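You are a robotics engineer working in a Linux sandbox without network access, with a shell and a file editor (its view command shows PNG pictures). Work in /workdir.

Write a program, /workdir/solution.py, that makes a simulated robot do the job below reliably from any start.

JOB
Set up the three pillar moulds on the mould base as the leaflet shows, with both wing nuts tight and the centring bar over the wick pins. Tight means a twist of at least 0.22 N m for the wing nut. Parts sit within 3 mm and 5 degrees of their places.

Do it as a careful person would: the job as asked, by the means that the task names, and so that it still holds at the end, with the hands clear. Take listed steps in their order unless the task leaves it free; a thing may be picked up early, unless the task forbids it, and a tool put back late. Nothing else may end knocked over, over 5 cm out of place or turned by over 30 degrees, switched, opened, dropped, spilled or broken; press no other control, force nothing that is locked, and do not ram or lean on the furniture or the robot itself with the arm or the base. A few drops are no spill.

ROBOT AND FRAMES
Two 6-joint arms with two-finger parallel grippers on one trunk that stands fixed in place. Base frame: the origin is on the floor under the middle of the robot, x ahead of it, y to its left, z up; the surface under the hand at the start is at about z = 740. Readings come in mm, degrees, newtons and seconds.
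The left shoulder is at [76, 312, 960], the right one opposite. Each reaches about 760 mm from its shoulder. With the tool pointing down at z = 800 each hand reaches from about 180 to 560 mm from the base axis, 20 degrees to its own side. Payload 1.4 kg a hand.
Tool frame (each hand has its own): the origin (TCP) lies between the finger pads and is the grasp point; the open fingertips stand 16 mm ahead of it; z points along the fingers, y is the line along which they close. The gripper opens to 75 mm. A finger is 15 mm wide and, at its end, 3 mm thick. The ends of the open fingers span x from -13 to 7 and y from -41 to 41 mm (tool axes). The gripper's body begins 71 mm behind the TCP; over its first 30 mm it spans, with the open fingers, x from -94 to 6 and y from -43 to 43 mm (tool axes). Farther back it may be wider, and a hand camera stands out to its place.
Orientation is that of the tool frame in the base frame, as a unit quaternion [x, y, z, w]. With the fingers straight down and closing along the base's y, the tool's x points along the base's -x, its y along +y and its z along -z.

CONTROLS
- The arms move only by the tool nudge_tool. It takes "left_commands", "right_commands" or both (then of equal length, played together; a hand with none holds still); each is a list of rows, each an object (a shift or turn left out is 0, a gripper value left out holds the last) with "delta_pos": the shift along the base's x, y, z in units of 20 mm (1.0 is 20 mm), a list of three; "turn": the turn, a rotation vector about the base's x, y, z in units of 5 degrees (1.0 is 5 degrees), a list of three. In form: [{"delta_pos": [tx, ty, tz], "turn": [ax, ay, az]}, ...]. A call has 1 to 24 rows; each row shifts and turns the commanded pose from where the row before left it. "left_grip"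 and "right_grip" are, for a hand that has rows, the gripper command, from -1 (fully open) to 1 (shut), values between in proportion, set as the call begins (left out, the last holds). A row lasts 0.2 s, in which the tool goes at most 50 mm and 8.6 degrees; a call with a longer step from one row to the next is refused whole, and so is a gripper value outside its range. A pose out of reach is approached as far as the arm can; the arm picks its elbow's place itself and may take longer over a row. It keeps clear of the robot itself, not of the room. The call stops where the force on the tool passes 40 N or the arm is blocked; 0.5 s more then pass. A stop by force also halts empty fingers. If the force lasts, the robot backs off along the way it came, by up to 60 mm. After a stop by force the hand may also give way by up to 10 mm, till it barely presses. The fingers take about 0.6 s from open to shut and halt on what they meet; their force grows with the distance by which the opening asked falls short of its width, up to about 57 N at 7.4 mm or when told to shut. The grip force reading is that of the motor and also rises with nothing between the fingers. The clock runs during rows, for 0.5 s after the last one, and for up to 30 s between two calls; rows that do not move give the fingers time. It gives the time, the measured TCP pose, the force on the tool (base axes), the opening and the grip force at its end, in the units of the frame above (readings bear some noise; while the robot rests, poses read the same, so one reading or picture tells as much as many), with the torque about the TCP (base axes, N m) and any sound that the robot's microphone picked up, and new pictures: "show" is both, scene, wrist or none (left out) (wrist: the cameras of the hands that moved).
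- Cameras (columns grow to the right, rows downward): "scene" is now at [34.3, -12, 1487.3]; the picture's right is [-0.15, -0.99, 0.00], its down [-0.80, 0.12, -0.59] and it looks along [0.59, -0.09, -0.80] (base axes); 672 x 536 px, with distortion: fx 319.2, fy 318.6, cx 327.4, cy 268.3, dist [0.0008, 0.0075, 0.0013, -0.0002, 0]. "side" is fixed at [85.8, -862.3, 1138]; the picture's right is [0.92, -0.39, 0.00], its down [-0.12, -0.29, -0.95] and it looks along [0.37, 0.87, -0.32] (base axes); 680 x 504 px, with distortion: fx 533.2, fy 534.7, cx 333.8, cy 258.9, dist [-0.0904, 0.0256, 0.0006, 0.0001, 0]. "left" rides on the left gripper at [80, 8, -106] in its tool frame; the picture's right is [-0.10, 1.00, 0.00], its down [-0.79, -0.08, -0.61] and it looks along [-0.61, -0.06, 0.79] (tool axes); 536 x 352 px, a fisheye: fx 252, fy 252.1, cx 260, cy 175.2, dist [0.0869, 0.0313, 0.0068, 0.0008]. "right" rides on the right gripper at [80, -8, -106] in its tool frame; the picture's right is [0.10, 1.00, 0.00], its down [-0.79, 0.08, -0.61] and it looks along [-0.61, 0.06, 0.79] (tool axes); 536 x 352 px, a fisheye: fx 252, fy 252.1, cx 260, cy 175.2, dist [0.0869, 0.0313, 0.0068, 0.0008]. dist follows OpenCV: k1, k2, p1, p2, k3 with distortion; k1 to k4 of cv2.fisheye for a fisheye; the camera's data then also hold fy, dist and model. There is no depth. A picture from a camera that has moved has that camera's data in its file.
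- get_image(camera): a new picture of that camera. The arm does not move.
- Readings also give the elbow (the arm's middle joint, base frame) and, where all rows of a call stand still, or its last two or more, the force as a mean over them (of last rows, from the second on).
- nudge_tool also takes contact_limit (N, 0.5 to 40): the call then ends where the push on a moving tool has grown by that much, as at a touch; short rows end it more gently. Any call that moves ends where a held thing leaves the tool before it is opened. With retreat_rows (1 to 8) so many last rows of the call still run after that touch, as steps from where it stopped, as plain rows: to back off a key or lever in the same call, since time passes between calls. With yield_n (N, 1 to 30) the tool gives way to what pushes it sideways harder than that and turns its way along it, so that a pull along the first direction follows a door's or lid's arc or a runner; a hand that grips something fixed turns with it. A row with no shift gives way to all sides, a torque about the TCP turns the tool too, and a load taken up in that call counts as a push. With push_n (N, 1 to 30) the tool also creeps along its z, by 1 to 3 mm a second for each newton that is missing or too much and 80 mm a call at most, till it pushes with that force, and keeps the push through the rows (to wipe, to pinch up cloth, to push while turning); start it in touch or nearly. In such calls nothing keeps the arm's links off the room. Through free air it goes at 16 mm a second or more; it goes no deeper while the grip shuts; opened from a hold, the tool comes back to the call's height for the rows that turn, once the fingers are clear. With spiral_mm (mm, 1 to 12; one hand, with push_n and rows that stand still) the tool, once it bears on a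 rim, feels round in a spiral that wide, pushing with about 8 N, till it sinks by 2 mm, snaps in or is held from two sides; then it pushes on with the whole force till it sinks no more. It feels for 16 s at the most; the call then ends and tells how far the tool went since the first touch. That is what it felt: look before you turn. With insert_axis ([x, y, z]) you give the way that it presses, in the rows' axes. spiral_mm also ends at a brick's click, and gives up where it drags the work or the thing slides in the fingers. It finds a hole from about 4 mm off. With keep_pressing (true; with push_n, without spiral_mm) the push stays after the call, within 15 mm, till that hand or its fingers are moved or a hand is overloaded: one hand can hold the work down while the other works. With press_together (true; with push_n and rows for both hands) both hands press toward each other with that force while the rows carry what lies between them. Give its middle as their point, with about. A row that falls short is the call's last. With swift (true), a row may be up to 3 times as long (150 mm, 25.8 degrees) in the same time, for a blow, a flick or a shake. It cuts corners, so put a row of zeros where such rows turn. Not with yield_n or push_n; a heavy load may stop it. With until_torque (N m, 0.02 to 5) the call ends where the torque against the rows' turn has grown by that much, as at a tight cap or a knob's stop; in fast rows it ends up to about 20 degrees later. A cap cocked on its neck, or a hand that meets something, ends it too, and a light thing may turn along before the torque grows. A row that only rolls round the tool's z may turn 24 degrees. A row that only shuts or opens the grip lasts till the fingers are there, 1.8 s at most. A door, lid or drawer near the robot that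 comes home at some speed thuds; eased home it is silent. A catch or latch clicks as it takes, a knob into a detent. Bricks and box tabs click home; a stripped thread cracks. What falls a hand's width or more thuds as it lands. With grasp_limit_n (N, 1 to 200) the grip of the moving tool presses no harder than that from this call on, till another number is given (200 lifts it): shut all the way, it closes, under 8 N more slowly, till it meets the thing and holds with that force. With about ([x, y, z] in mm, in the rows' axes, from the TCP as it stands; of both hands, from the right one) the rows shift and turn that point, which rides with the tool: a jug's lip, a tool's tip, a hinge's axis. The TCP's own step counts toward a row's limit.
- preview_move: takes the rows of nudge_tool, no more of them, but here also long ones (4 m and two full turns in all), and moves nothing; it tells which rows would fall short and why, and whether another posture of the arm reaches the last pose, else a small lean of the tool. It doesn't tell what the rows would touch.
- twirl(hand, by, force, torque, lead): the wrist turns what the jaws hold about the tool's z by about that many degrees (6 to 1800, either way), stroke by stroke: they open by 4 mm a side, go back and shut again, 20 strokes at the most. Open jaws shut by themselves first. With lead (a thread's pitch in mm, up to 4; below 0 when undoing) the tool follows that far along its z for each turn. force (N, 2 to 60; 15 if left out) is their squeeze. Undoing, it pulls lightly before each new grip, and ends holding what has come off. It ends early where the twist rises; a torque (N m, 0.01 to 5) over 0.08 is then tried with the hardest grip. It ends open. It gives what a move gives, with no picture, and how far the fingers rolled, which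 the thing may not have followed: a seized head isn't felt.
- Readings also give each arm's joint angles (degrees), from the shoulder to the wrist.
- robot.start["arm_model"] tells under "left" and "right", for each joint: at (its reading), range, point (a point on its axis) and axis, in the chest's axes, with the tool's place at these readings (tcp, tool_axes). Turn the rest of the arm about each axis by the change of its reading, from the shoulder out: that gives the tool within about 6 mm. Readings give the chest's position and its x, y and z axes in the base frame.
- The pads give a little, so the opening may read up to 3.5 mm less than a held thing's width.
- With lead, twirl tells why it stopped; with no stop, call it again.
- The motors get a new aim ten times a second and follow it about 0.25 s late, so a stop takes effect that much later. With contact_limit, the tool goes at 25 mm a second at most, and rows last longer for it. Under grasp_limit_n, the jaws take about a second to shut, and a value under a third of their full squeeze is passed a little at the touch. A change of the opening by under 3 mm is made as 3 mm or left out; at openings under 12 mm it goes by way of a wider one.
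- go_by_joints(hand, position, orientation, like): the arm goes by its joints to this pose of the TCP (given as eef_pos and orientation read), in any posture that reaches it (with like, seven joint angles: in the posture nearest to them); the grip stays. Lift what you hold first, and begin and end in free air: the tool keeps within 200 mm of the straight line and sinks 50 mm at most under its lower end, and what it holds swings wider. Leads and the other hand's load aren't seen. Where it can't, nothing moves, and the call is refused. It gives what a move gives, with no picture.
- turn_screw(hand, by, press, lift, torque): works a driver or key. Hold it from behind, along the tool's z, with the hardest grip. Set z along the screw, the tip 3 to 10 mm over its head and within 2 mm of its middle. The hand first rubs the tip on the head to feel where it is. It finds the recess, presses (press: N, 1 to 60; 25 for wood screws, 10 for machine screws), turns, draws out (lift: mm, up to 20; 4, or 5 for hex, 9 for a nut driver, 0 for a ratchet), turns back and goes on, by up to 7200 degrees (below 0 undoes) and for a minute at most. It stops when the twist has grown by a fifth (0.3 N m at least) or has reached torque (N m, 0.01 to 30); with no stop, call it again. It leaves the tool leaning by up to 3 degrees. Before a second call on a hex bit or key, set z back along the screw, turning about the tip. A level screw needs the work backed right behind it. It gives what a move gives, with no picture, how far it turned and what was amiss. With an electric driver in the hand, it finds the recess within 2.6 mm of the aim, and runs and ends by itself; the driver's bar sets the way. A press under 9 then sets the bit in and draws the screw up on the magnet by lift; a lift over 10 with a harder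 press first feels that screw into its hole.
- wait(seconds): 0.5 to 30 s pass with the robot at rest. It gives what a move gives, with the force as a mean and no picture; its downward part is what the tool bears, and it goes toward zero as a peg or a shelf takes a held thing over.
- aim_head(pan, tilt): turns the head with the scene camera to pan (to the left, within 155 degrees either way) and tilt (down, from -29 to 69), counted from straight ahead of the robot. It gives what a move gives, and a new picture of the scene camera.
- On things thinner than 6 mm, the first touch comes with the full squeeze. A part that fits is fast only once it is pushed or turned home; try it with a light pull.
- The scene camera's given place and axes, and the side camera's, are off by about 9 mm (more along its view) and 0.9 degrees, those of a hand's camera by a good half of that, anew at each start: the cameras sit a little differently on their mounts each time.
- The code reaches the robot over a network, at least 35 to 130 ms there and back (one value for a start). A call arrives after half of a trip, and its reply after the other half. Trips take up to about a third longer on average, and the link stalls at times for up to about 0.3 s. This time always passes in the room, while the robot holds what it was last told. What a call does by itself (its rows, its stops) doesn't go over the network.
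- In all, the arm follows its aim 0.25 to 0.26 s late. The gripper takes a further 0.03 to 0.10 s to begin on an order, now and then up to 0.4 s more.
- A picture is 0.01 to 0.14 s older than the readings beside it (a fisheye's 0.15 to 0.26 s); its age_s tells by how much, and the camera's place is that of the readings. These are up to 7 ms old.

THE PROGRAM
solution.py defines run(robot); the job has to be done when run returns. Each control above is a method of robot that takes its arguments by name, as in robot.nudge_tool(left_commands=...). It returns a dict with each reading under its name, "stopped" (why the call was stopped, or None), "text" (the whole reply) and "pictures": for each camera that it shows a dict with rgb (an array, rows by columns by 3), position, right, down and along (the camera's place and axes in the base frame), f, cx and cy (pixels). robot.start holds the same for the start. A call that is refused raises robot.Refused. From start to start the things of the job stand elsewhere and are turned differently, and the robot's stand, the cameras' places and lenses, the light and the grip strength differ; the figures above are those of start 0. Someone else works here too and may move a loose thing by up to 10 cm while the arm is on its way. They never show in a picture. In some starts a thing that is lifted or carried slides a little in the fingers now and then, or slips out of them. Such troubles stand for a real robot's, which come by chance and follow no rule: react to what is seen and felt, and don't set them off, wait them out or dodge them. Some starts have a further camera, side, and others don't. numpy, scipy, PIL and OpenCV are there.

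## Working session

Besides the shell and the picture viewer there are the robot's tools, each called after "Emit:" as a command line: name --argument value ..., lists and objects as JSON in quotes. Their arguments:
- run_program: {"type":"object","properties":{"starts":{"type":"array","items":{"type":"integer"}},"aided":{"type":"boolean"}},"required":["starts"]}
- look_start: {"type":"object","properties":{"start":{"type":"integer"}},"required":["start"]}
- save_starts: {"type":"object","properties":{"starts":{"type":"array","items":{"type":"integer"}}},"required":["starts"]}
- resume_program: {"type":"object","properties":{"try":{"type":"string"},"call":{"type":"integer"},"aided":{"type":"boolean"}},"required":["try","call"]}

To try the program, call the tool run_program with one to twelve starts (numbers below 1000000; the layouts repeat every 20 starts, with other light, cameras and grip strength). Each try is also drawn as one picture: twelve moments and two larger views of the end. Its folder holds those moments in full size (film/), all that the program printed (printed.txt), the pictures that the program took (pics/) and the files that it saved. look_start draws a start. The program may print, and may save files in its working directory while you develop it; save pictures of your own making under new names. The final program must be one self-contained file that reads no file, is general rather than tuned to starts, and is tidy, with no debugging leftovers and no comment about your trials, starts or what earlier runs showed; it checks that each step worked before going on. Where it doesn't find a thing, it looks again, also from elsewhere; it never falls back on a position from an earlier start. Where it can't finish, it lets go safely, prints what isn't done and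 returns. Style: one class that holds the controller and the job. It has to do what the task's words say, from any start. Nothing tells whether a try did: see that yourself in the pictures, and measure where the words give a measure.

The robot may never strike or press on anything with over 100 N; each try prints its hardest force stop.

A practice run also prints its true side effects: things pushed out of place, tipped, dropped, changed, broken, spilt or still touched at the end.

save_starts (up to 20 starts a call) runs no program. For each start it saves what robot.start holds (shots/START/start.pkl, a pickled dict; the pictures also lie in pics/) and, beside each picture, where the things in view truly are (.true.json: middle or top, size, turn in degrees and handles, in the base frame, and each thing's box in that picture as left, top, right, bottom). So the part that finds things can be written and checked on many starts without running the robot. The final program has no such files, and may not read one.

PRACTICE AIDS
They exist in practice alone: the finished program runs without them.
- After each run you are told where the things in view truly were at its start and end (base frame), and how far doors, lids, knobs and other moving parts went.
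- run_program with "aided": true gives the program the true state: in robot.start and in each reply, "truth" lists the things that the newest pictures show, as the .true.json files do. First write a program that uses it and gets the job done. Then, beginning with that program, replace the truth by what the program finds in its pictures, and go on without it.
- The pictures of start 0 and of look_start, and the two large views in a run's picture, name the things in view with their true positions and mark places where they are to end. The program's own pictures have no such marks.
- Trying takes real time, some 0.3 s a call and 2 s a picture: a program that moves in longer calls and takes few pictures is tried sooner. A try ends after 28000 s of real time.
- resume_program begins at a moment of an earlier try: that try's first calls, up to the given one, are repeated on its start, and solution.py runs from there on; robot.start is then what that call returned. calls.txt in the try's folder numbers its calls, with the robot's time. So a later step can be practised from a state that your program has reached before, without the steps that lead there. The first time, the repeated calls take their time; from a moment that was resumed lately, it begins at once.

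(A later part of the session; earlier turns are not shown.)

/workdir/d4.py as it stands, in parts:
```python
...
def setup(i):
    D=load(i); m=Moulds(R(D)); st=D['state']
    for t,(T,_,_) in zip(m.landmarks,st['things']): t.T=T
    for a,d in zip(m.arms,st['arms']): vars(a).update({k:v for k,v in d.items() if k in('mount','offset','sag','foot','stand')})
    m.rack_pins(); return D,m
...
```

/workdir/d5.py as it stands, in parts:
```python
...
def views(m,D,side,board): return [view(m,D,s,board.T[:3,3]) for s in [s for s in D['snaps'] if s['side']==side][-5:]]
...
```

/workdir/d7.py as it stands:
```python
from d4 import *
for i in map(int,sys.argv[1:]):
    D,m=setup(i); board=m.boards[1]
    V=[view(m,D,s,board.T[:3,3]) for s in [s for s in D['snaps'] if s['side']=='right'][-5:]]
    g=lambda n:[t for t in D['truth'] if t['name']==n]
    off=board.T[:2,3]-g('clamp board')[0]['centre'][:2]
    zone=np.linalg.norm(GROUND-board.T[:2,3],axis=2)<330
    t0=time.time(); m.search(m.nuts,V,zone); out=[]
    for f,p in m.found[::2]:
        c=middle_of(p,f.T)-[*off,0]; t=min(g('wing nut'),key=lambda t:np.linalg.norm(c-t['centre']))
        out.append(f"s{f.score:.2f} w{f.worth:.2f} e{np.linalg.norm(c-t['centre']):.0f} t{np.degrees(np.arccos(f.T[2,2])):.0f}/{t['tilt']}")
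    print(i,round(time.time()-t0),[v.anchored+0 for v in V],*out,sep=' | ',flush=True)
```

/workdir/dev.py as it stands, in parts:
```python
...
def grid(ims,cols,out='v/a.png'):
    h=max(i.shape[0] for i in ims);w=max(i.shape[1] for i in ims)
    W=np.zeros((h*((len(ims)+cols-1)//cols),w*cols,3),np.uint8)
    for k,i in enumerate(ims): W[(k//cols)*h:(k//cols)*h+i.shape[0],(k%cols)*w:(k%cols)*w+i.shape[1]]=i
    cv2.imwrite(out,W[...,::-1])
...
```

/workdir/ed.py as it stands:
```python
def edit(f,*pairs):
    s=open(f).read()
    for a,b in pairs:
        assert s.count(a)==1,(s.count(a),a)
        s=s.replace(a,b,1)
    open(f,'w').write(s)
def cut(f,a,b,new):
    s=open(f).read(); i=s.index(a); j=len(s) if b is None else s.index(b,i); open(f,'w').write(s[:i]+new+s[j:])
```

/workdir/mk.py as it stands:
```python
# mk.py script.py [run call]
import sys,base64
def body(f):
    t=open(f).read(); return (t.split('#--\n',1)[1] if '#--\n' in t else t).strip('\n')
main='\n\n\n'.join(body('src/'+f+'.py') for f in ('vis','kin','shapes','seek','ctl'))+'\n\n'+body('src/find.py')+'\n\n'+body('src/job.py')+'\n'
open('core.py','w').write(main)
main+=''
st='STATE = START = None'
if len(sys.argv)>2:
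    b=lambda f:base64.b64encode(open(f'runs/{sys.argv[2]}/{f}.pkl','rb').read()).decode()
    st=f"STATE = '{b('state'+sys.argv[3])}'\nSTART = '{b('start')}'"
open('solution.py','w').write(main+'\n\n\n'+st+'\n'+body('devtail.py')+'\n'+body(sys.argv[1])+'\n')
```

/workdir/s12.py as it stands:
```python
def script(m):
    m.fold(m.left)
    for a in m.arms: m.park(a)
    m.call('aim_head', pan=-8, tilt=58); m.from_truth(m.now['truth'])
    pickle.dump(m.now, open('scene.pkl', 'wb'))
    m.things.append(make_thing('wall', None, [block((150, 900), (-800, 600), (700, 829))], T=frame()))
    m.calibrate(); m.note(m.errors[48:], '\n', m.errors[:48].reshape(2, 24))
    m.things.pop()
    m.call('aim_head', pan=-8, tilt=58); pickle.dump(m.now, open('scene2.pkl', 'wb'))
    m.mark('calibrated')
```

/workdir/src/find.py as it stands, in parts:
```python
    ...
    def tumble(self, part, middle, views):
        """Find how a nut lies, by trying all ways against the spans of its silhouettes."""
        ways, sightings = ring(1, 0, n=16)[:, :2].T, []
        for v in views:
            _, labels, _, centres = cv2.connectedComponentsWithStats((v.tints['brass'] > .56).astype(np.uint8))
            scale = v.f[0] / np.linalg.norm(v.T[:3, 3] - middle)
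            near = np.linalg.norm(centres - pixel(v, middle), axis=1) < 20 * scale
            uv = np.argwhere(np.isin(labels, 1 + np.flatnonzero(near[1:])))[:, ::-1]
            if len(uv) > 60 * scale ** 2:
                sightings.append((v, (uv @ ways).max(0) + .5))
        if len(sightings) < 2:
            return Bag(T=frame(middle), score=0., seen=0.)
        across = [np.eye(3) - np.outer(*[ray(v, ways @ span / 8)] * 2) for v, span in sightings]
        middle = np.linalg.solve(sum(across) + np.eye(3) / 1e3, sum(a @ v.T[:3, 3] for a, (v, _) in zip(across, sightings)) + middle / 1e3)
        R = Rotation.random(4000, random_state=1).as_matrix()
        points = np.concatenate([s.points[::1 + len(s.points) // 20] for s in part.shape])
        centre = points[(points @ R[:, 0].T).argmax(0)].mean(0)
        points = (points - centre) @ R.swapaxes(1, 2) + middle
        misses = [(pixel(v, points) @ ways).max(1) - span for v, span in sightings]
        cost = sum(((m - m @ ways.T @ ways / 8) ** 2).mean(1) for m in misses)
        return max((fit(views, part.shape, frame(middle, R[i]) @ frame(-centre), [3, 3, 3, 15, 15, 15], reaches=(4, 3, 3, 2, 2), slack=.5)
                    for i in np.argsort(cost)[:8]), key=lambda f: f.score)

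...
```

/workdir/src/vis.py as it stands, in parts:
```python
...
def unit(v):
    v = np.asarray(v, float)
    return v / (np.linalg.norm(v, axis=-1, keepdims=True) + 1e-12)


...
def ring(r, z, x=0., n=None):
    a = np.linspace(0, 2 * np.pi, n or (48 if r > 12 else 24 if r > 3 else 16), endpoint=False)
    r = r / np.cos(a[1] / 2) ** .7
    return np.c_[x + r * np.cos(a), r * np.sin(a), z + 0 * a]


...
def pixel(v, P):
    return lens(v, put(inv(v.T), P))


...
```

View /workdir/v/a.png

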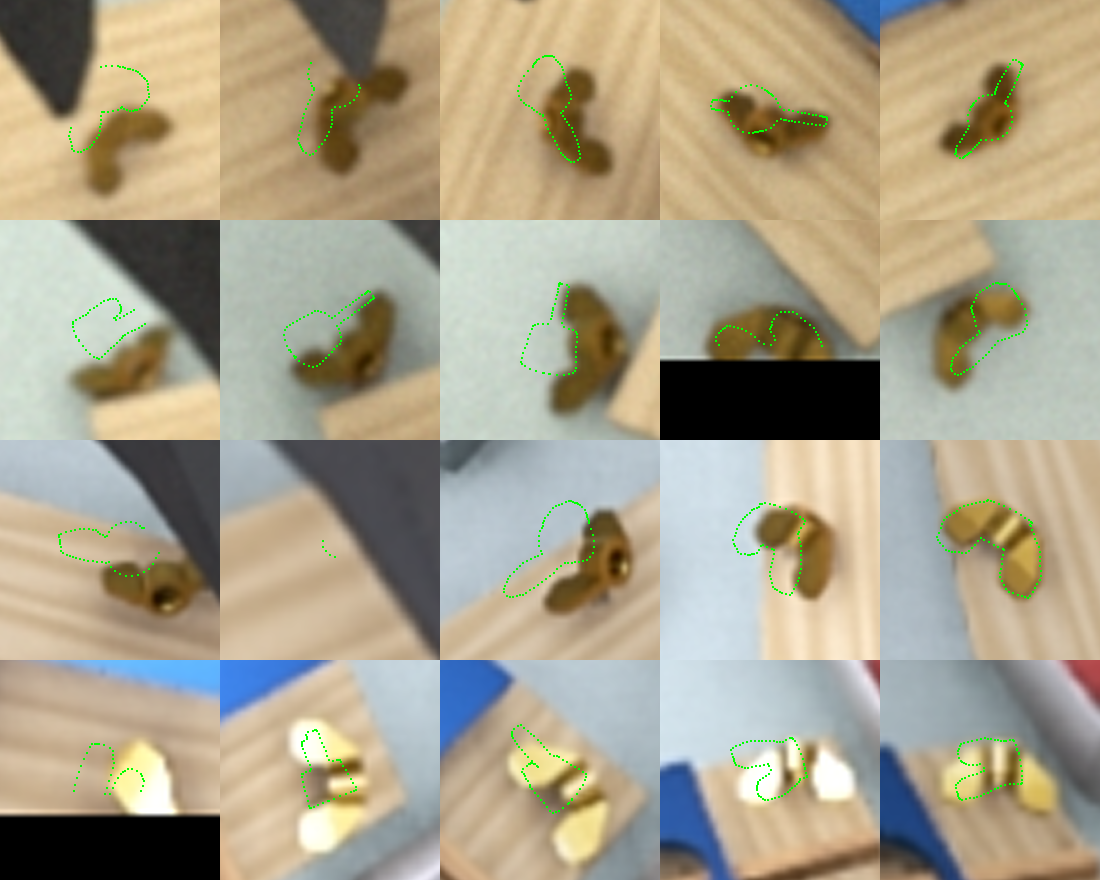

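```bash
cd /workdir; python - <<'EOF'
from ed import *
edit('src/find.py',("ways, sightings = ring(1, 0, n=16)[:, :2].T, []","ways, sightings = unit(ring(1, 0, n=16))[:, :2].T, []"))
EOF
python mk.py s12.py
cat > d6.py <<'EOF'
from d5 import *
D,m=setup(10); board=m.boards[1]
V=views(m,D,'right',board)
g=lambda n:[t for t in D['truth'] if t['name']==n]
off=board.T[:2,3]-g('clamp board')[0]['centre'][:2]
c=np.array([614,-534,755.])+[*off,0]
for v in V[1:4]:
    u=pixel(v,c).round().astype(int)
    print(v.rgb[u[1]-12:u[1]+13:3,u[0]-12:u[0]+13:3].reshape(9,-1))
ims=[]
for v in V:
    ims+= [v.rgb, np.dstack([(v.rgb[...,:2].min(2)>243)*255]*3).astype(np.uint8)]
grid(ims[2:8],2)
EOF
OMP_NUM_THREADS=1 python d6.py
export OMP_NUM_THREADS=1; sed -i 's/,\[v.anchored+0 for v in V\]//' d7.py; (python d7.py 0 1 2 3 4 5 6 7 8 9 > o1.txt 2>&1 & python d7.py 10 11 12 13 14 15 16 17 18 19 > o2.txt 2>&1; wait); cat o1.txt o2.txt
```

```text
[[142 153 158 142 155 160 145 154 155 169 167 144 255 255 230 255 255 236 208 187 151 217 192 158 225 202 171]
 [141 153 157 155 158 153 197 183 146 255 240 169 255 255 229 255 255 249 214 196 172 218 195 162 225 204 173]
 [176 167 152 224 204 172 255 238 170 255 243 164 255 255 212 255 247 218 206 185 152 226 203 172 225 203 170]
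 [219 196 164 212 185 147 158 124  51 164 130  49 140 117  71 158 136 109 206 183 150 209 185 149 216 191 155]
 [203 179 144 203 178 136 255 242 186 255 245 194 167 147 119 154 130 106 188 161 128 211 186 152 226 204 173]
 [198 179 150 212 187 152 124  95  42 114  82  19 162 140  95 157 141 115 194 171 140 218 195 164 214 190 156]
 [197 192 180 226 204 174 228 203 145 255 243 162 255 247 192 255 255 243 255 248 232 199 175 142 215 190 157]
 [186 193 195 209 189 158 207 181 144 233 212 155 255 247 192 255 255 244 255 255 248 205 183 153 218 195 164]
 [186 201 207 202 194 180 224 204 174 218 195 163 216 197 150 253 242 205 233 217 184 200 177 144 210 187 156]]
[[133 144 148 132 127 115 224 204 145 246 230 165 250 239 205 178 157 128 193 172 144 212 192 165 197 175 143]
 [134 133 128 172 152 118 241 221 144 245 229 156 248 234 178 178 156 121 195 174 147 196 173 141 202 180 146]
 [178 160 136 198 178 129 242 225 146 245 227 150 209 190 133 164 143 116 173 150 123 193 170 138 206 184 155]
 [196 175 145 219 199 146 217 196 122 143 116  49 126 106  77 140 120 100 161 136 111 190 168 139 205 184 156]
 [188 164 132 168 141 100 154 121  55 196 172 113 183 167 127 114  96  74 145 124  97 190 170 141 183 159 129]
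 [187 166 136 187 163 128 238 218 174 219 198 144 116  91  35 205 186 123 239 221 151 235 222 171 170 149 117]
 [171 172 167 188 171 147 205 182 145 156 126  61 235 217 147 244 229 155 241 223 144 243 229 161 192 175 140]
 [171 185 192 181 184 183 192 176 153 209 187 147 235 219 168 244 226 164 243 224 151 233 215 151 171 151 117]
 [177 191 197 179 192 199 187 194 195 203 191 172 214 195 166 200 177 143 207 185 149 194 171 140 186 166 138]]
[[215 176 136 215 181 141 227 198 160 208 179 140 221 195 159 211 185 147 221 196 160 202 177 143 207 185 154]
 [209 181 142 221 195 158 219 195 160 211 184 148 211 185 147 221 196 159 212 186 147 210 185 149 208 184 151]
 [213 188 153 205 178 133 209 184 141 201 176 141 191 163 125 217 191 153 218 194 146 222 199 156 206 180 145]
 [191 182 164 255 255 242 255 255 242 155 135 104 180 151 113 190 170 138 255 255 248 255 255 248 212 190 159]
 [149 154 149 255 255 253 255 255 253 184 165 128 199 171 109 234 221 200 255 255 255 255 255 246 223 200 164]
 [139 147 147 201 195 181 255 255 250 138 110  60 255 255 220 224 212 177 255 255 251 220 212 195 211 205 192]
 [140 150 152 162 162 155 215 199 173 161 143 108 255 253 224 179 177 165 201 211 213 201 213 218 203 216 223]
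 [146 155 157 152 164 167 174 183 183 181 194 195 185 197 200 192 206 211 198 212 219 200 215 221 203 218 225]
 [156 161 164 150 163 167 162 176 181 173 187 193 183 198 204 190 205 211 194 209 215 197 212 219 203 219 226]]
0 | 1 | s0.76 w0.85 e2 t119/116 | s0.70 w0.78 e2 t85/92
1 | 1 | s0.78 w0.86 e1 t116/116 | s0.67 w0.75 e2 t121/116
2 | 1 | s0.49 w0.55 e1 t141/116 | s0.56 w0.63 e2 t71/80
3 | 1 | s0.48 w0.56 e4 t120/116 | s0.50 w0.56 e3 t125/116
4 | 1 | s0.41 w0.48 e8 t72/87 | s0.61 w0.69 e3 t115/116
5 | 1 | s0.76 w0.84 e1 t116/116 | s0.51 w0.56 e5 t91/0
6 | 1 | s0.60 w0.68 e2 t114/116 | s0.67 w0.73 e3 t139/137
7 | 1 | s0.55 w0.63 e2 t108/116 | s0.62 w0.70 e5 t118/116
8 | 1 | s0.50 w0.57 e3 t125/74 | s0.51 w0.57 e3 t93/116
9 | 1 | s0.74 w0.82 e2 t138/137 | s0.75 w0.82 e1 t136/135
10 | 1 | s0.74 w0.82 e1 t122/116 | s0.37 w0.40 e9 t145/116
11 | 1 | s0.77 w0.86 e2 t118/116 | s0.70 w0.78 e2 t121/116
12 | 1 | s0.64 w0.72 e3 t118/116 | s0.55 w0.61 e0 t87/95
13 | 1 | s0.58 w0.66 e3 t128/116 | s0.59 w0.66 e1 t141/138
14 | 1 | s0.78 w0.86 e2 t117/116 | s0.54 w0.60 e1 t116/116
15 | 1 | s0.61 w0.70 e2 t126/116 | s0.68 w0.77 e1 t116/116
16 | 1 | s0.65 w0.74 e2 t122/116 | s0.63 w0.69 e3 t121/119
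17 | 1 | s0.82 w0.91 e1 t116/116 | s0.41 w0.46 e8 t94/95
18 | 1 | s0.80 w0.88 e2 t118/116 | s0.44 w0.50 e4 t92/91
19 | 1 | s0.75 w0.83 e2 t120/116 | s0.66 w0.74 e2 t113/116
```

View /workdir/v/a.png

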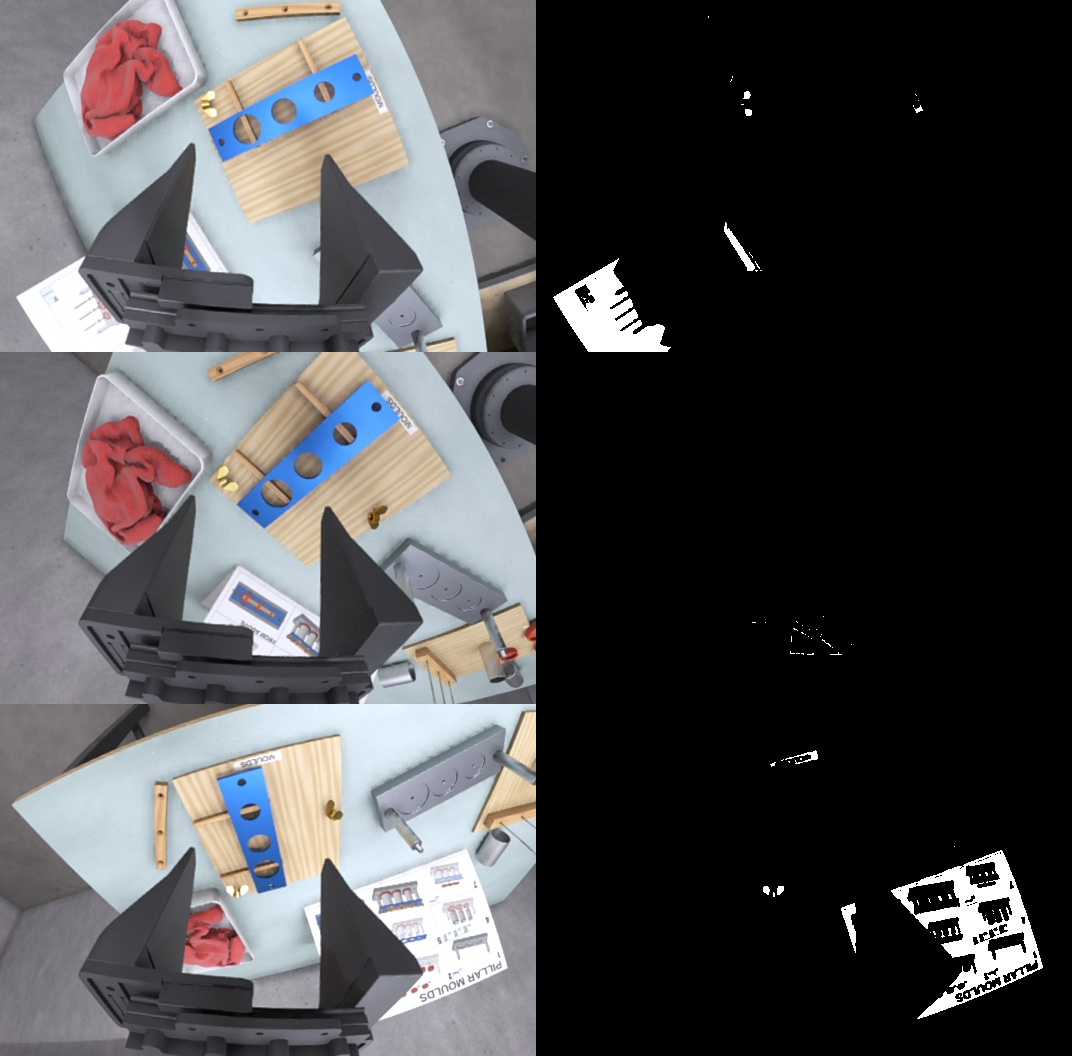

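```bash
cd /workdir; grep -h '^>>' runs/029_start1/log.txt | cut -c1-190 | head -90; grep -h '^>> \(stroke\|more\)' runs/027_start1/log.txt runs/028_start1/log.txt | cut -c1-160 | tail -22
```

```text
>> INSPECT wing nut [ 397.  -338.6  759.1] 0.0 True ([396.0, -338.0, 759.0], -30.0, 0)
>> choice 1 7 1 240
>> HOLD [287.9 -46.4 878.1] ([290.0, -45.0, 878.0], 79.0, 0)
>> HOLD [293.1 -44.7 869.1] ([294.0, -44.0, 871.0], 79.0, 0)
>> hover [-0.7 -0.8  2.5 -0.1 -0.  -0.4] [-1.1, -0.9, -0.2] [0.05, -0.03, -0.04] lead [ 0.1 -0.1 -0.2  0.2 -0.1 -0.2] 38.4
>> lower [ 0.4  1.8 -1.5  0.1 -0.1 -0.2] [0.2, -0.2, 0.6]
>> lower [ 0.5  1.1 -2.5  0.1 -0.1  0.2] [0.3, 2.2, 4.7]
>> lower [ 0.6  0.9 -2.7  0.3 -0.4  0.2] [0.5, 0.5, 5.6]
>>   pull [ 1.8  0.6  0.2  0.1 -0.5  0.2] [0.2, 0.0, -0.3] [-0.01, 0.02, 0.03] lead [-0.  -0.5 -0.3  0.   0.3  0.2] 38.4
>> undo -20 [ 0.5  1.   1.3  0.4 -0.2 19.9] [-0.7, -0.4, 0.4] [0.0, -0.02, -0.02] lead [ 0.1 -0.3  0.1 -0.   0.  -0.2] 38.4
>> hover [ 0.3  0.1  4.3 -0.  -0.1  0. ] [-0.9, -1.9, -0.7] [0.0, -0.01, -0.03] lead [ 0.1 -0.1  0.  -0.  -0.2 -0.2] 38.4
>> lower [ 0.9  0.5  1.6  0.1 -0.1  0. ] [0.1, 0.5, 1.0]
>> lower [-1.1 -0.2 -1.3  0.1  0.4  0. ] [1.8, 1.6, 2.4]
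>> lower [-0.8 -0.4 -1.4  0.   0.2 -0.1] [1.1, 1.2, 3.5]
>> lower [-0.9 -0.1 -1.7  0.   0.2  0. ] [0.5, 0.1, 4.9]
>>   pull [-1.2 -0.2 -0.9  0.   0.2  0.1] [1.7, 1.0, -1.6] [0.01, 0.11, -0.02] lead [-0.  -0.7 -0.6  0.5  0.3  0.1] 38.2
>> undo -20 [ 1.5  0.8  2.   0.4 -0.3 19.7] [1.0, 0.7, -0.1] [-0.03, 0.03, 0.03] lead [ 0.3 -0.3  0.   0.1  0.1 -0.3] 38.2
>> hover [ 0.6 -0.2  2.5 -0.1  0.  -0.2] [-1.0, -0.9, 0.0] [-0.01, -0.01, 0.01] lead [ 0.1  0.1  0.1 -0.2 -0.2  0.1] 38.2
>> lower [ 0.4  1.1  0.2 -0.1  0.  -0. ] [0.9, -0.8, 0.2]
>> lower [ 0.6  1.2 -0.4  0.1 -0.1  0. ] [0.3, -0.3, 2.3]
>> lower [ 0.2  1.4 -1.4  0.4 -0.4  0.2] [-0.1, 0.3, 5.2]
>>   pull [ 2.9  4.3  4.   0.7 -0.7  0.1] [0.1, 0.1, -0.7] [0.0, 0.01, 0.0] lead [-0.1 -0.5  0.3 -0.4  0.5 -0. ] 38.2
>> turn 20 [  0.6  -0.4  -0.4   0.4  -0.3 -19.3] [0.2, -0.3, 2.4] [-0.17, 0.13, 0.03] lead [ 0.1  1.4 -0.2  0.7 -0.1  1. ] 38.0
>>   pull [  0.3   0.4   0.4   0.2  -0.4 -19.5] [2.2, 0.5, -4.1] [0.0, -0.01, 0.07] lead [-0.1 -0.4 -0.8  0.2  0.4  0.3] 38.0
>> nut [ 0.6 -0.8 -0.   0.  -0.   2.5] 0.4394491942891472 ([292.0, -44.0, 866.0], 44.0, 0)
>> stroke 2 195 195 194.7796887500771 37.5 None [0.3, 0.5, 0.1] [-0.14, 0.28, 0.07]
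>> nut [-0.5 -3.  -0.1  0.  -0.  -7.1] 0.6618564590757822 ([292.0, -44.0, 865.0], -151.0, 0)
>> stroke 0 195 195 389.62446659525267 37.7 None [1.0, -1.1, 2.1] [-0.12, 0.09, 0.1]
>> nut [-0.4  4.3  0.   0.   0.   1.4] 0.5974308159572195 ([292.0, -44.0, 864.0], 14.0, 0)
>> stroke 0 175 174 563.7420727267727 37.7 None [0.5, 2.0, 0.1] [-0.04, -0.08, 0.02]
>> nut [ 0.3 -1.2 -0.1  0.  -0.  -0.9] 0.7225907489003545 ([292.0, -44.0, 864.0], -160.0, 0)
>> stroke 1 175 175 738.6592283299683 38.0 None [0.4, 0.5, -0.6] [-0.08, 0.05, 0.03]
>> nut [-4.4 -4.8 -0.   0.  -0.   0.2] 0.5572195233738481 ([292.0, -44.0, 863.0], 25.0, 0)
>> stroke 0 185 184 923.1052759905342 37.7 None [1.6, 0.5, -0.1] [-0.09, -0.06, 0.03]
>> nut [ 3.2  5.1  0.  -0.   0.   0. ] 0.7303991534640452 ([292.0, -44.0, 862.0], -159.0, 0)
>> stroke 1 175 175 1097.6275294357913 37.7 None [1.0, 0.0, 1.2] [0.1, -0.17, 0.0]
>> nut [-3.  -5.2 -0.   0.1 -0.  -0.5] 0.578227703744509 ([292.0, -44.0, 862.0], 25.0, 0)
>> stroke 0 185 184 1281.9928449273104 37.7 None [2.0, 0.1, 1.9] [-0.08, 0.02, 0.08]
>> nut [ 3.4  5.3  0.1 -0.  -0.   0.1] 0.7486261200381468 ([292.0, -44.0, 861.0], -159.0, 0)
>> stroke 1 175 174 1455.9479667447677 37.7 None [0.4, 0.0, 2.2] [0.2, -0.25, 0.0]
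>> nut [ 0.4  0.3 -0.1  0.  -0.   0.1] 0.7081044294178843 ([292.0, -44.0, 861.0], 27.0, 0)
>> stroke 1 185 185 1640.9282374018458 37.7 None [2.9, 1.0, 0.3] [-0.08, 0.13, -0.01]
>> nut [-1.8 -3.3 -0.  -0.  -0.   5.1] 0.328007501153069 ([292.0, -44.0, 860.0], -158.0, 0)
>> stroke 0 185 183 1823.5315799054893 37.7 None [-0.9, -1.1, 1.0] [0.23, -0.4, 0.05]
>> nut [-0.8 -1.8 -0.   0.  -0.  -5.3] 0.6270841419931543 ([292.0, -44.0, 859.0], 20.0, 0)
>> stroke 0 185 43 1866.0786503659174 37.7 stopped in row 10 (right hand): the torque grew by the amount asked; the commanded pose is now the measured one [0.8, 1.2, 1.4] [-0.08, -0.15, -0.0
>> more 46.9 [-0.07, 0.0, 0.44] [-0.6  0.6 -0.7  0.6 -0.7  3.3] 37.7
>> more 54.3 [-0.04, -0.02, 0.53] [-0.7  0.2 -0.1  0.  -0.8  3.9] 37.7
>> more 61.2 [-0.01, 0.09, 0.63] [-0.9  0.2 -0.1  0.1 -1.1  4.7] 37.7
>> truth pins [([432.0, -130.0, 808.0], 2), ([385.0, -101.0, 808.0], 3), ([334.0, -70.0, 808.0], 4)]
>> pin ([334.0, -70.0, 808.0], -87.0, 4) [330.6 -69.7 808.9] y [-0.6  0.8  0. ]
>> gripped ([333.0, -67.0, 808.0], -86.0, 2)
>> shift [-2.2 -1.9 -0.8] ([332.0, -68.0, 808.0], -86.0, 2) [1.1, 1.3, -1.0]
>> shift [-4.4 -3.8 -1.6] ([331.0, -69.0, 809.0], -87.0, 0) [-0.2, 0.1, 0.7]
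>> let go ([331.0, -69.0, 808.0], -87.0, 0)
>> pin ([385.0, -101.0, 808.0], -86.0, 3) [ 381.7 -101.2  808.9] y [-0.5  0.9  0. ]
>> gripped ([384.0, -99.0, 808.0], -86.0, 2)
>> shift [-2.5 -1.5 -0.8] ([382.0, -99.0, 808.0], -83.0, 1) [-1.8, -0.8, 0.2]
>> shift [-4.9 -3.  -1.6] ([381.0, -100.0, 808.0], -80.0, 1) [-1.7, -0.5, 1.1]
>> let go ([380.0, -99.0, 808.0], -80.0, 2)
>> truth pins [([432.0, -130.0, 808.0], 2), ([380.0, -99.0, 808.0], 2), ([331.0, -69.0, 808.0], 0)]
```

```bash
cd /workdir; grep -h "grasp_limit_n" runs/023_start1/log.txt runs/024_start1/log.txt | grep "'left_grip': 1.0\|'right_grip': 1.0" | cut -c1-170 | head -14; grep -h -A1 -B3 "INSPECT" runs/023_start1/log.txt runs/024_start1/log.txt | grep "fit#\|INSPECT" | cut -c1-130 | head -48; grep -h "after" runs/02[34]_start1/log.txt | cut -c1-150; grep -h -B1 HOLD runs/02[34]_start1/log.txt | grep fit# | awk '{print $2,$3,$4,$5,$6,$7,$8,$9}' | tr '\n' ';' | cut -c1-1500
```

```text
87 186.5 nudge l n1 {'left_grip': 1.0, 'grasp_limit_n': 20} [324.3 267.2 769.6] F[0.5 0.  4.9] o3.7 
124 242.7 nudge r n1 {'right_grip': 1.0, 'grasp_limit_n': 20} [342.4  37.3 769.1] F[-1.  -1.2  2.1] o3.9 
194 350.7 nudge r n1 {'right_grip': 1.0, 'grasp_limit_n': 20} [290.6 146.4 764.7] F[-0.5 -1.   0.6] o3.9 
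241 424.3 nudge l n1 {'left_grip': 1.0, 'grasp_limit_n': 200} [533.3 110.3 827.9] F[ 4.8 -1.6  0.5] o2.5 
280 484.2 nudge l n1 {'left_grip': 1.0, 'grasp_limit_n': 200} [527.  179.6 821.2] F[ 1.8 -0.5  0.3] o2.5 
317 538.2 nudge l n1 {'left_grip': 1.0, 'grasp_limit_n': 200} [532.2 246.3 822.8] F[-0.5  0.5 -0.1] o2.8 
358 604.1 nudge l n1 {'left_grip': 1.0, 'grasp_limit_n': 15} [471.4 181.1 820.3] F[ 1.5 -0.9 -0.1] o49.0 
397 670.0 nudge r n1 {'right_grip': 1.0, 'grasp_limit_n': 15} [421.   71.5 818.3] F[-1.3 -0.8  0.8] o40.9 
446 749.8 nudge r n1 {'right_grip': 1.0, 'grasp_limit_n': 15} [478.6  88.7 815.7] F[-0.7 -0.5  0.7] o33.4 
508 843.6 nudge r n1 {'right_grip': 1.0, 'grasp_limit_n': 40} [ 440.8 -417.9  772.4] F[-1.   0.1 -0.6] o19.8 
546 902.9 nudge r n1 {'right_grip': 1.0, 'grasp_limit_n': 25} [ 314.8 -318.1  764.3] F[-1.8 -0.2  6.5] o38.0 
570 942.4 nudge r n1 {'right_grip': 1.0, 'grasp_limit_n': 25} [ 328.9 -377.3  761.9] F[-2.2 -0.6  5.8] o38.0 
600 996.5 nudge r n1 {'right_grip': 1.0, 'grasp_limit_n': 25} [ 401.9 -354.1  761.6] F[-0.8 -0.1  2.5] o38.2 
   fit#1 seal board pic[78] score 0.69 seen 326 d [ 0.4  1.1  0.2  0.2 -0.1 -0.2]
   fit#2 large seal pic[76, 78] score 0.85 seen 447 d [-0.5 -0.6  1.4 -1.1  0.1  1.6]
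   fit#3 large seal pic[76, 78] score 0.83 seen 447 d [ 0.1  0.4  0.4 -0.3  0.1 -0.4]
>> INSPECT large seal [310.7 245.9 755.9] 0.0 True ([311.0, 246.0, 755.0], 29.0, 0)
   fit#18 seal board pic[114] score 0.79 seen 245 d [-0.7 -0.5 -0.1  0.1 -0.1 -0.1]
   fit#19 medium seal pic[112, 114] score 0.92 seen 387 d [ 0.5 -0.2  0.9  2.6 -0.2  0. ]
   fit#20 medium seal pic[112, 114] score 0.85 seen 387 d [ 0.  -0.7 -0.   0.5 -0.   0.2]
>> INSPECT medium seal [338.5  62.5 755.9] 3.0 False ([338.0, 63.0, 755.0], 87.0, 0)
   fit#38 seal board pic[183] score 0.93 seen 192 d [-0.5  0.3 -0.5  0.1 -0.1  0.1]
   fit#39 small seal pic[181, 183] score 0.82 seen 327 d [  1.3  -0.2   0.8   3.2 -18.4   0.2]
   fit#40 small seal pic[181, 183] score 0.52 seen 336 d [-0.5  0.2 -0.2 -0.  -0.   0. ]
>> INSPECT small seal [302.3 168.5 753.4] 19.0 False ([303.0, 169.0, 753.0], 103.0, 19)
   fit#56 seal board pic[232] score 0.74 seen 727 d [-0.4 -0.4  0.2 -0.  -0.8 -0.3]
   fit#57 large wick pin pic[230, 232] score 0.81 seen 449 d [ 2.9  1.2 -1.3  0.3 -1.  -1.5]
   fit#58 large wick pin pic[230, 232] score 0.81 seen 456 d [ 0.1 -0.   0.  -0.  -0.   1.3]
>> INSPECT large wick pin [538.8 110.  814. ] 1.0 True ([536.0, 109.0, 814.0], -87.0, 1)
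   fit#71 seal board pic[271] score 0.70 seen 592 d [-1.1  0.2  0.5 -0.  -0.5 -0.2]
   fit#72 medium wick pin pic[269, 271] score 0.81 seen 478 d [ 1.1  1.5 -1.   1.5 -0.  -0.7]
   fit#73 medium wick pin pic[269, 271] score 0.80 seen 489 d [ 0.2 -0.   0.   0.   0.1 -3.9]
>> INSPECT medium wick pin [535.2 177.9 814. ] 1.0 True ([534.0, 178.0, 814.0], -87.0, 1)
   fit#86 seal board pic[308] score 0.71 seen 1233 d [ 0.7 -0.5 -0.2  0.4 -0.7  0.3]
   fit#87 small wick pin pic[306, 308] score 0.83 seen 486 d [ 1.2  2.4 -1.3  1.5 -0.1 -2.7]
   fit#88 small wick pin pic[306, 308] score 0.82 seen 498 d [ 0.  -0.1 -0.1  0.   0.  -0.6]
>> INSPECT small wick pin [531.1 248.6 813.9] 2.0 True ([530.0, 247.0, 814.0], -87.0, 2)
   fit#101 seal board pic[349] score 0.76 seen 614 d [-0.3 -0.1 -0.2  0.2 -0.3 -0.3]
   fit#102 large tube pic[347, 349] score 0.45 seen 698 d [ 1.   0.9  0.3 -0.1 -0.3 -2.5]
   fit#103 large tube pic[347, 349] score 0.45 seen 704 d [ 0.   0.   0.2 -0.2 -0.2 -3.7]
>> INSPECT large tube [474.6 182.1 789.2] 0.0 True ([474.0, 181.0, 789.0], 33.0, 0)
   fit#119 seal board pic[384] score 0.55 seen 910 d [-0.1  0.  -0.   0.1 -0.1 -0.2]
   fit#120 medium tube pic[382, 384] score 0.15 seen 675 d [ 3.1 -8.3 -9.9  1.   1.2  0.4]
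   fit#121 medium tube pic[382, 384] score 0.11 seen 856 d [-0.3  0.7 -0.4  0.1 -0.1  0. ]
>> INSPECT medium tube [384.5 165.7 788.6] 0.0 True ([426.0, 77.0, 789.0], 167.0, 0)
   fit#1 seal board pic[387] score 0.80 seen 873 d [-0.3 -0.2 -0.4  0.2 -0.2 -0.3]
   fit#2 medium tube pic[385, 387] score 0.54 seen 863 d [ 1.1  0.2  1.1 -0.4  0.4 -7.4]
   fit#3 medium tube pic[385, 387] score 0.54 seen 864 d [-0.3 -0.3  0.8 -0.3  0.3  4.6]
>> INSPECT medium tube [427.4  77.4 789.8] 0.0 True ([426.0, 77.0, 789.0], 167.0, 0)
   fit#20 seal board pic[436] score 0.84 seen 818 d [-0.4 -0.4 -0.4  0.1 -0.2 -0.3]
   fit#21 small tube pic[434, 436] score 0.60 seen 729 d [ 1.7  1.5  0.2 -0.2  0.7 -6.7]
   fit#22 small tube pic[434, 436] score 0.59 seen 729 d [-0.5 -0.   0.3 -0.1  0.5  3.6]
>> INSPECT small tube [486.1  94.7 789.3] 0.0 True ([484.0, 93.0, 789.0], -42.0, 0)
   fit#41 clamp board pic[499] score 0.74 seen 755 d [ 0.2 -0.7  0.9 -0.3 -0.3  0.1]
   fit#42 clamp plate pic[497, 499] score 0.88 seen 1099 d [ 1.8 -2.2 -0.3  0.9  0.2  0.1]
   fit#43 clamp plate pic[497, 499] score 0.88 seen 1099 d [-0.  -0.2  0.   0.7  0.2 -0. ]
>> INSPECT clamp plate [ 411.8 -423.4  761. ] 1.0 True ([410.0, -421.0, 761.0], 0.0, 0)
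   fit#65 wing nut pic[535, 537] score 0.26 seen 261 d [ 0.9 -1.8 -1.6 -3.8  7.1 -3.9]
   fit#66 wing nut pic[535, 537] score 0.30 seen 222 d [-1.2  0.3 -2.1  6.4  2.  -1.2]
   fit#67 wing nut pic[535, 537] score 0.81 seen 254 d [-0.9 -3.5  0.1 -0.  -0.   4.2]
>> INSPECT wing nut [ 312.6 -322.3  754.7] 116.0 True ([311.0, -320.0, 755.0], 90.0, 116)
>> after [ 0.8  0.3  0.6  0.3  0.9 -0.1] 0.8991474563649196 ([331.0, -68.0, 767.0], 12.0, 0)
>> after [-0.7 -0.4  1.9  0.5  0.2  0.2] 0.8592727169772709 ([382.0, -99.0, 767.0], 108.0, 0)
>> after [-0.5  0.4 -0.7 -1.7  2.4 -0.2] 0.7755971095997822 ([432.0, -131.0, 765.0], -1.0, 0)
>> after [-1.4 -0.   2.  -0.7  0.7 -0.4] 0.5735174495041961 ([333.0, -70.0, 808.0], -88.0, 3)
>> after [ 0.2 -0.6 -0.5  0.2  0.6  0. ] 0.5961477721180051 ([383.0, -101.0, 808.0], -87.0, 2)
>> after [ 2.  -3.3 -3.   1.8  0.7 -0. ] 0.7595826075473493 ([431.0, -129.0, 808.0], -132.0, 3)
>> after [-0.6  2.7  0.3  0.6 -0.3  0.2] 0.7542835166194656 ([331.0, -68.0, 803.0], 5.0, 0)
>> after [-1.3 -0.7  0.4 -0.2  1.5  0.1] 0.7357676287205606 ([383.0, -100.0, 803.0], 149.0, 1)
>> after [-2.3 -3.3 -0.3 -0.6  0.2 -0.2] 0.8032891132669688 ([432.0, -131.0, 803.0], -12.0, 0)
>> after [ 0.5  0.3 -1.2 -1.3  0.6 -0.1] 0.8799464983980098 ([382.0, -101.0, 846.0], 148.0, 0)
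large seal pic[92] score 0.51 seen 163 d;large seal pic[95] score 0.73 seen 133 d;medium seal pic[129] score 0.77 seen 184 d;medium seal pic[132] score 0.88 seen 182 d;small seal pic[199] score 0.74 seen 165 d;small seal pic[201] score 0.77 seen 165 d;large wick pin pic[244] score 0.77 seen 94;medium wick pin pic[283] score 0.90 seen 75;small wick pin pic[320] score 0.86 seen 140;large tube pic[362] score 0.75 seen 425 d;large tube pic[365] score 0.69 seen 342 d;medium tube pic[402] score 0.77 seen 371 d;medium tube pic[404] score 0.64 seen 358 d;small tube pic[451] score 0.68 seen 325 d;small tube pic[454] score 0.76 seen 315 d;clamp plate pic[513] score 0.91 seen 837 d;clamp plate pic[516] score 0.76 seen 832 d;wing nut pic[549] score 0.51 seen 154 d;wing nut pic[574] score 0.81 seen 172 d;wing nut pic[604] score 0.68 seen 170 d;
```

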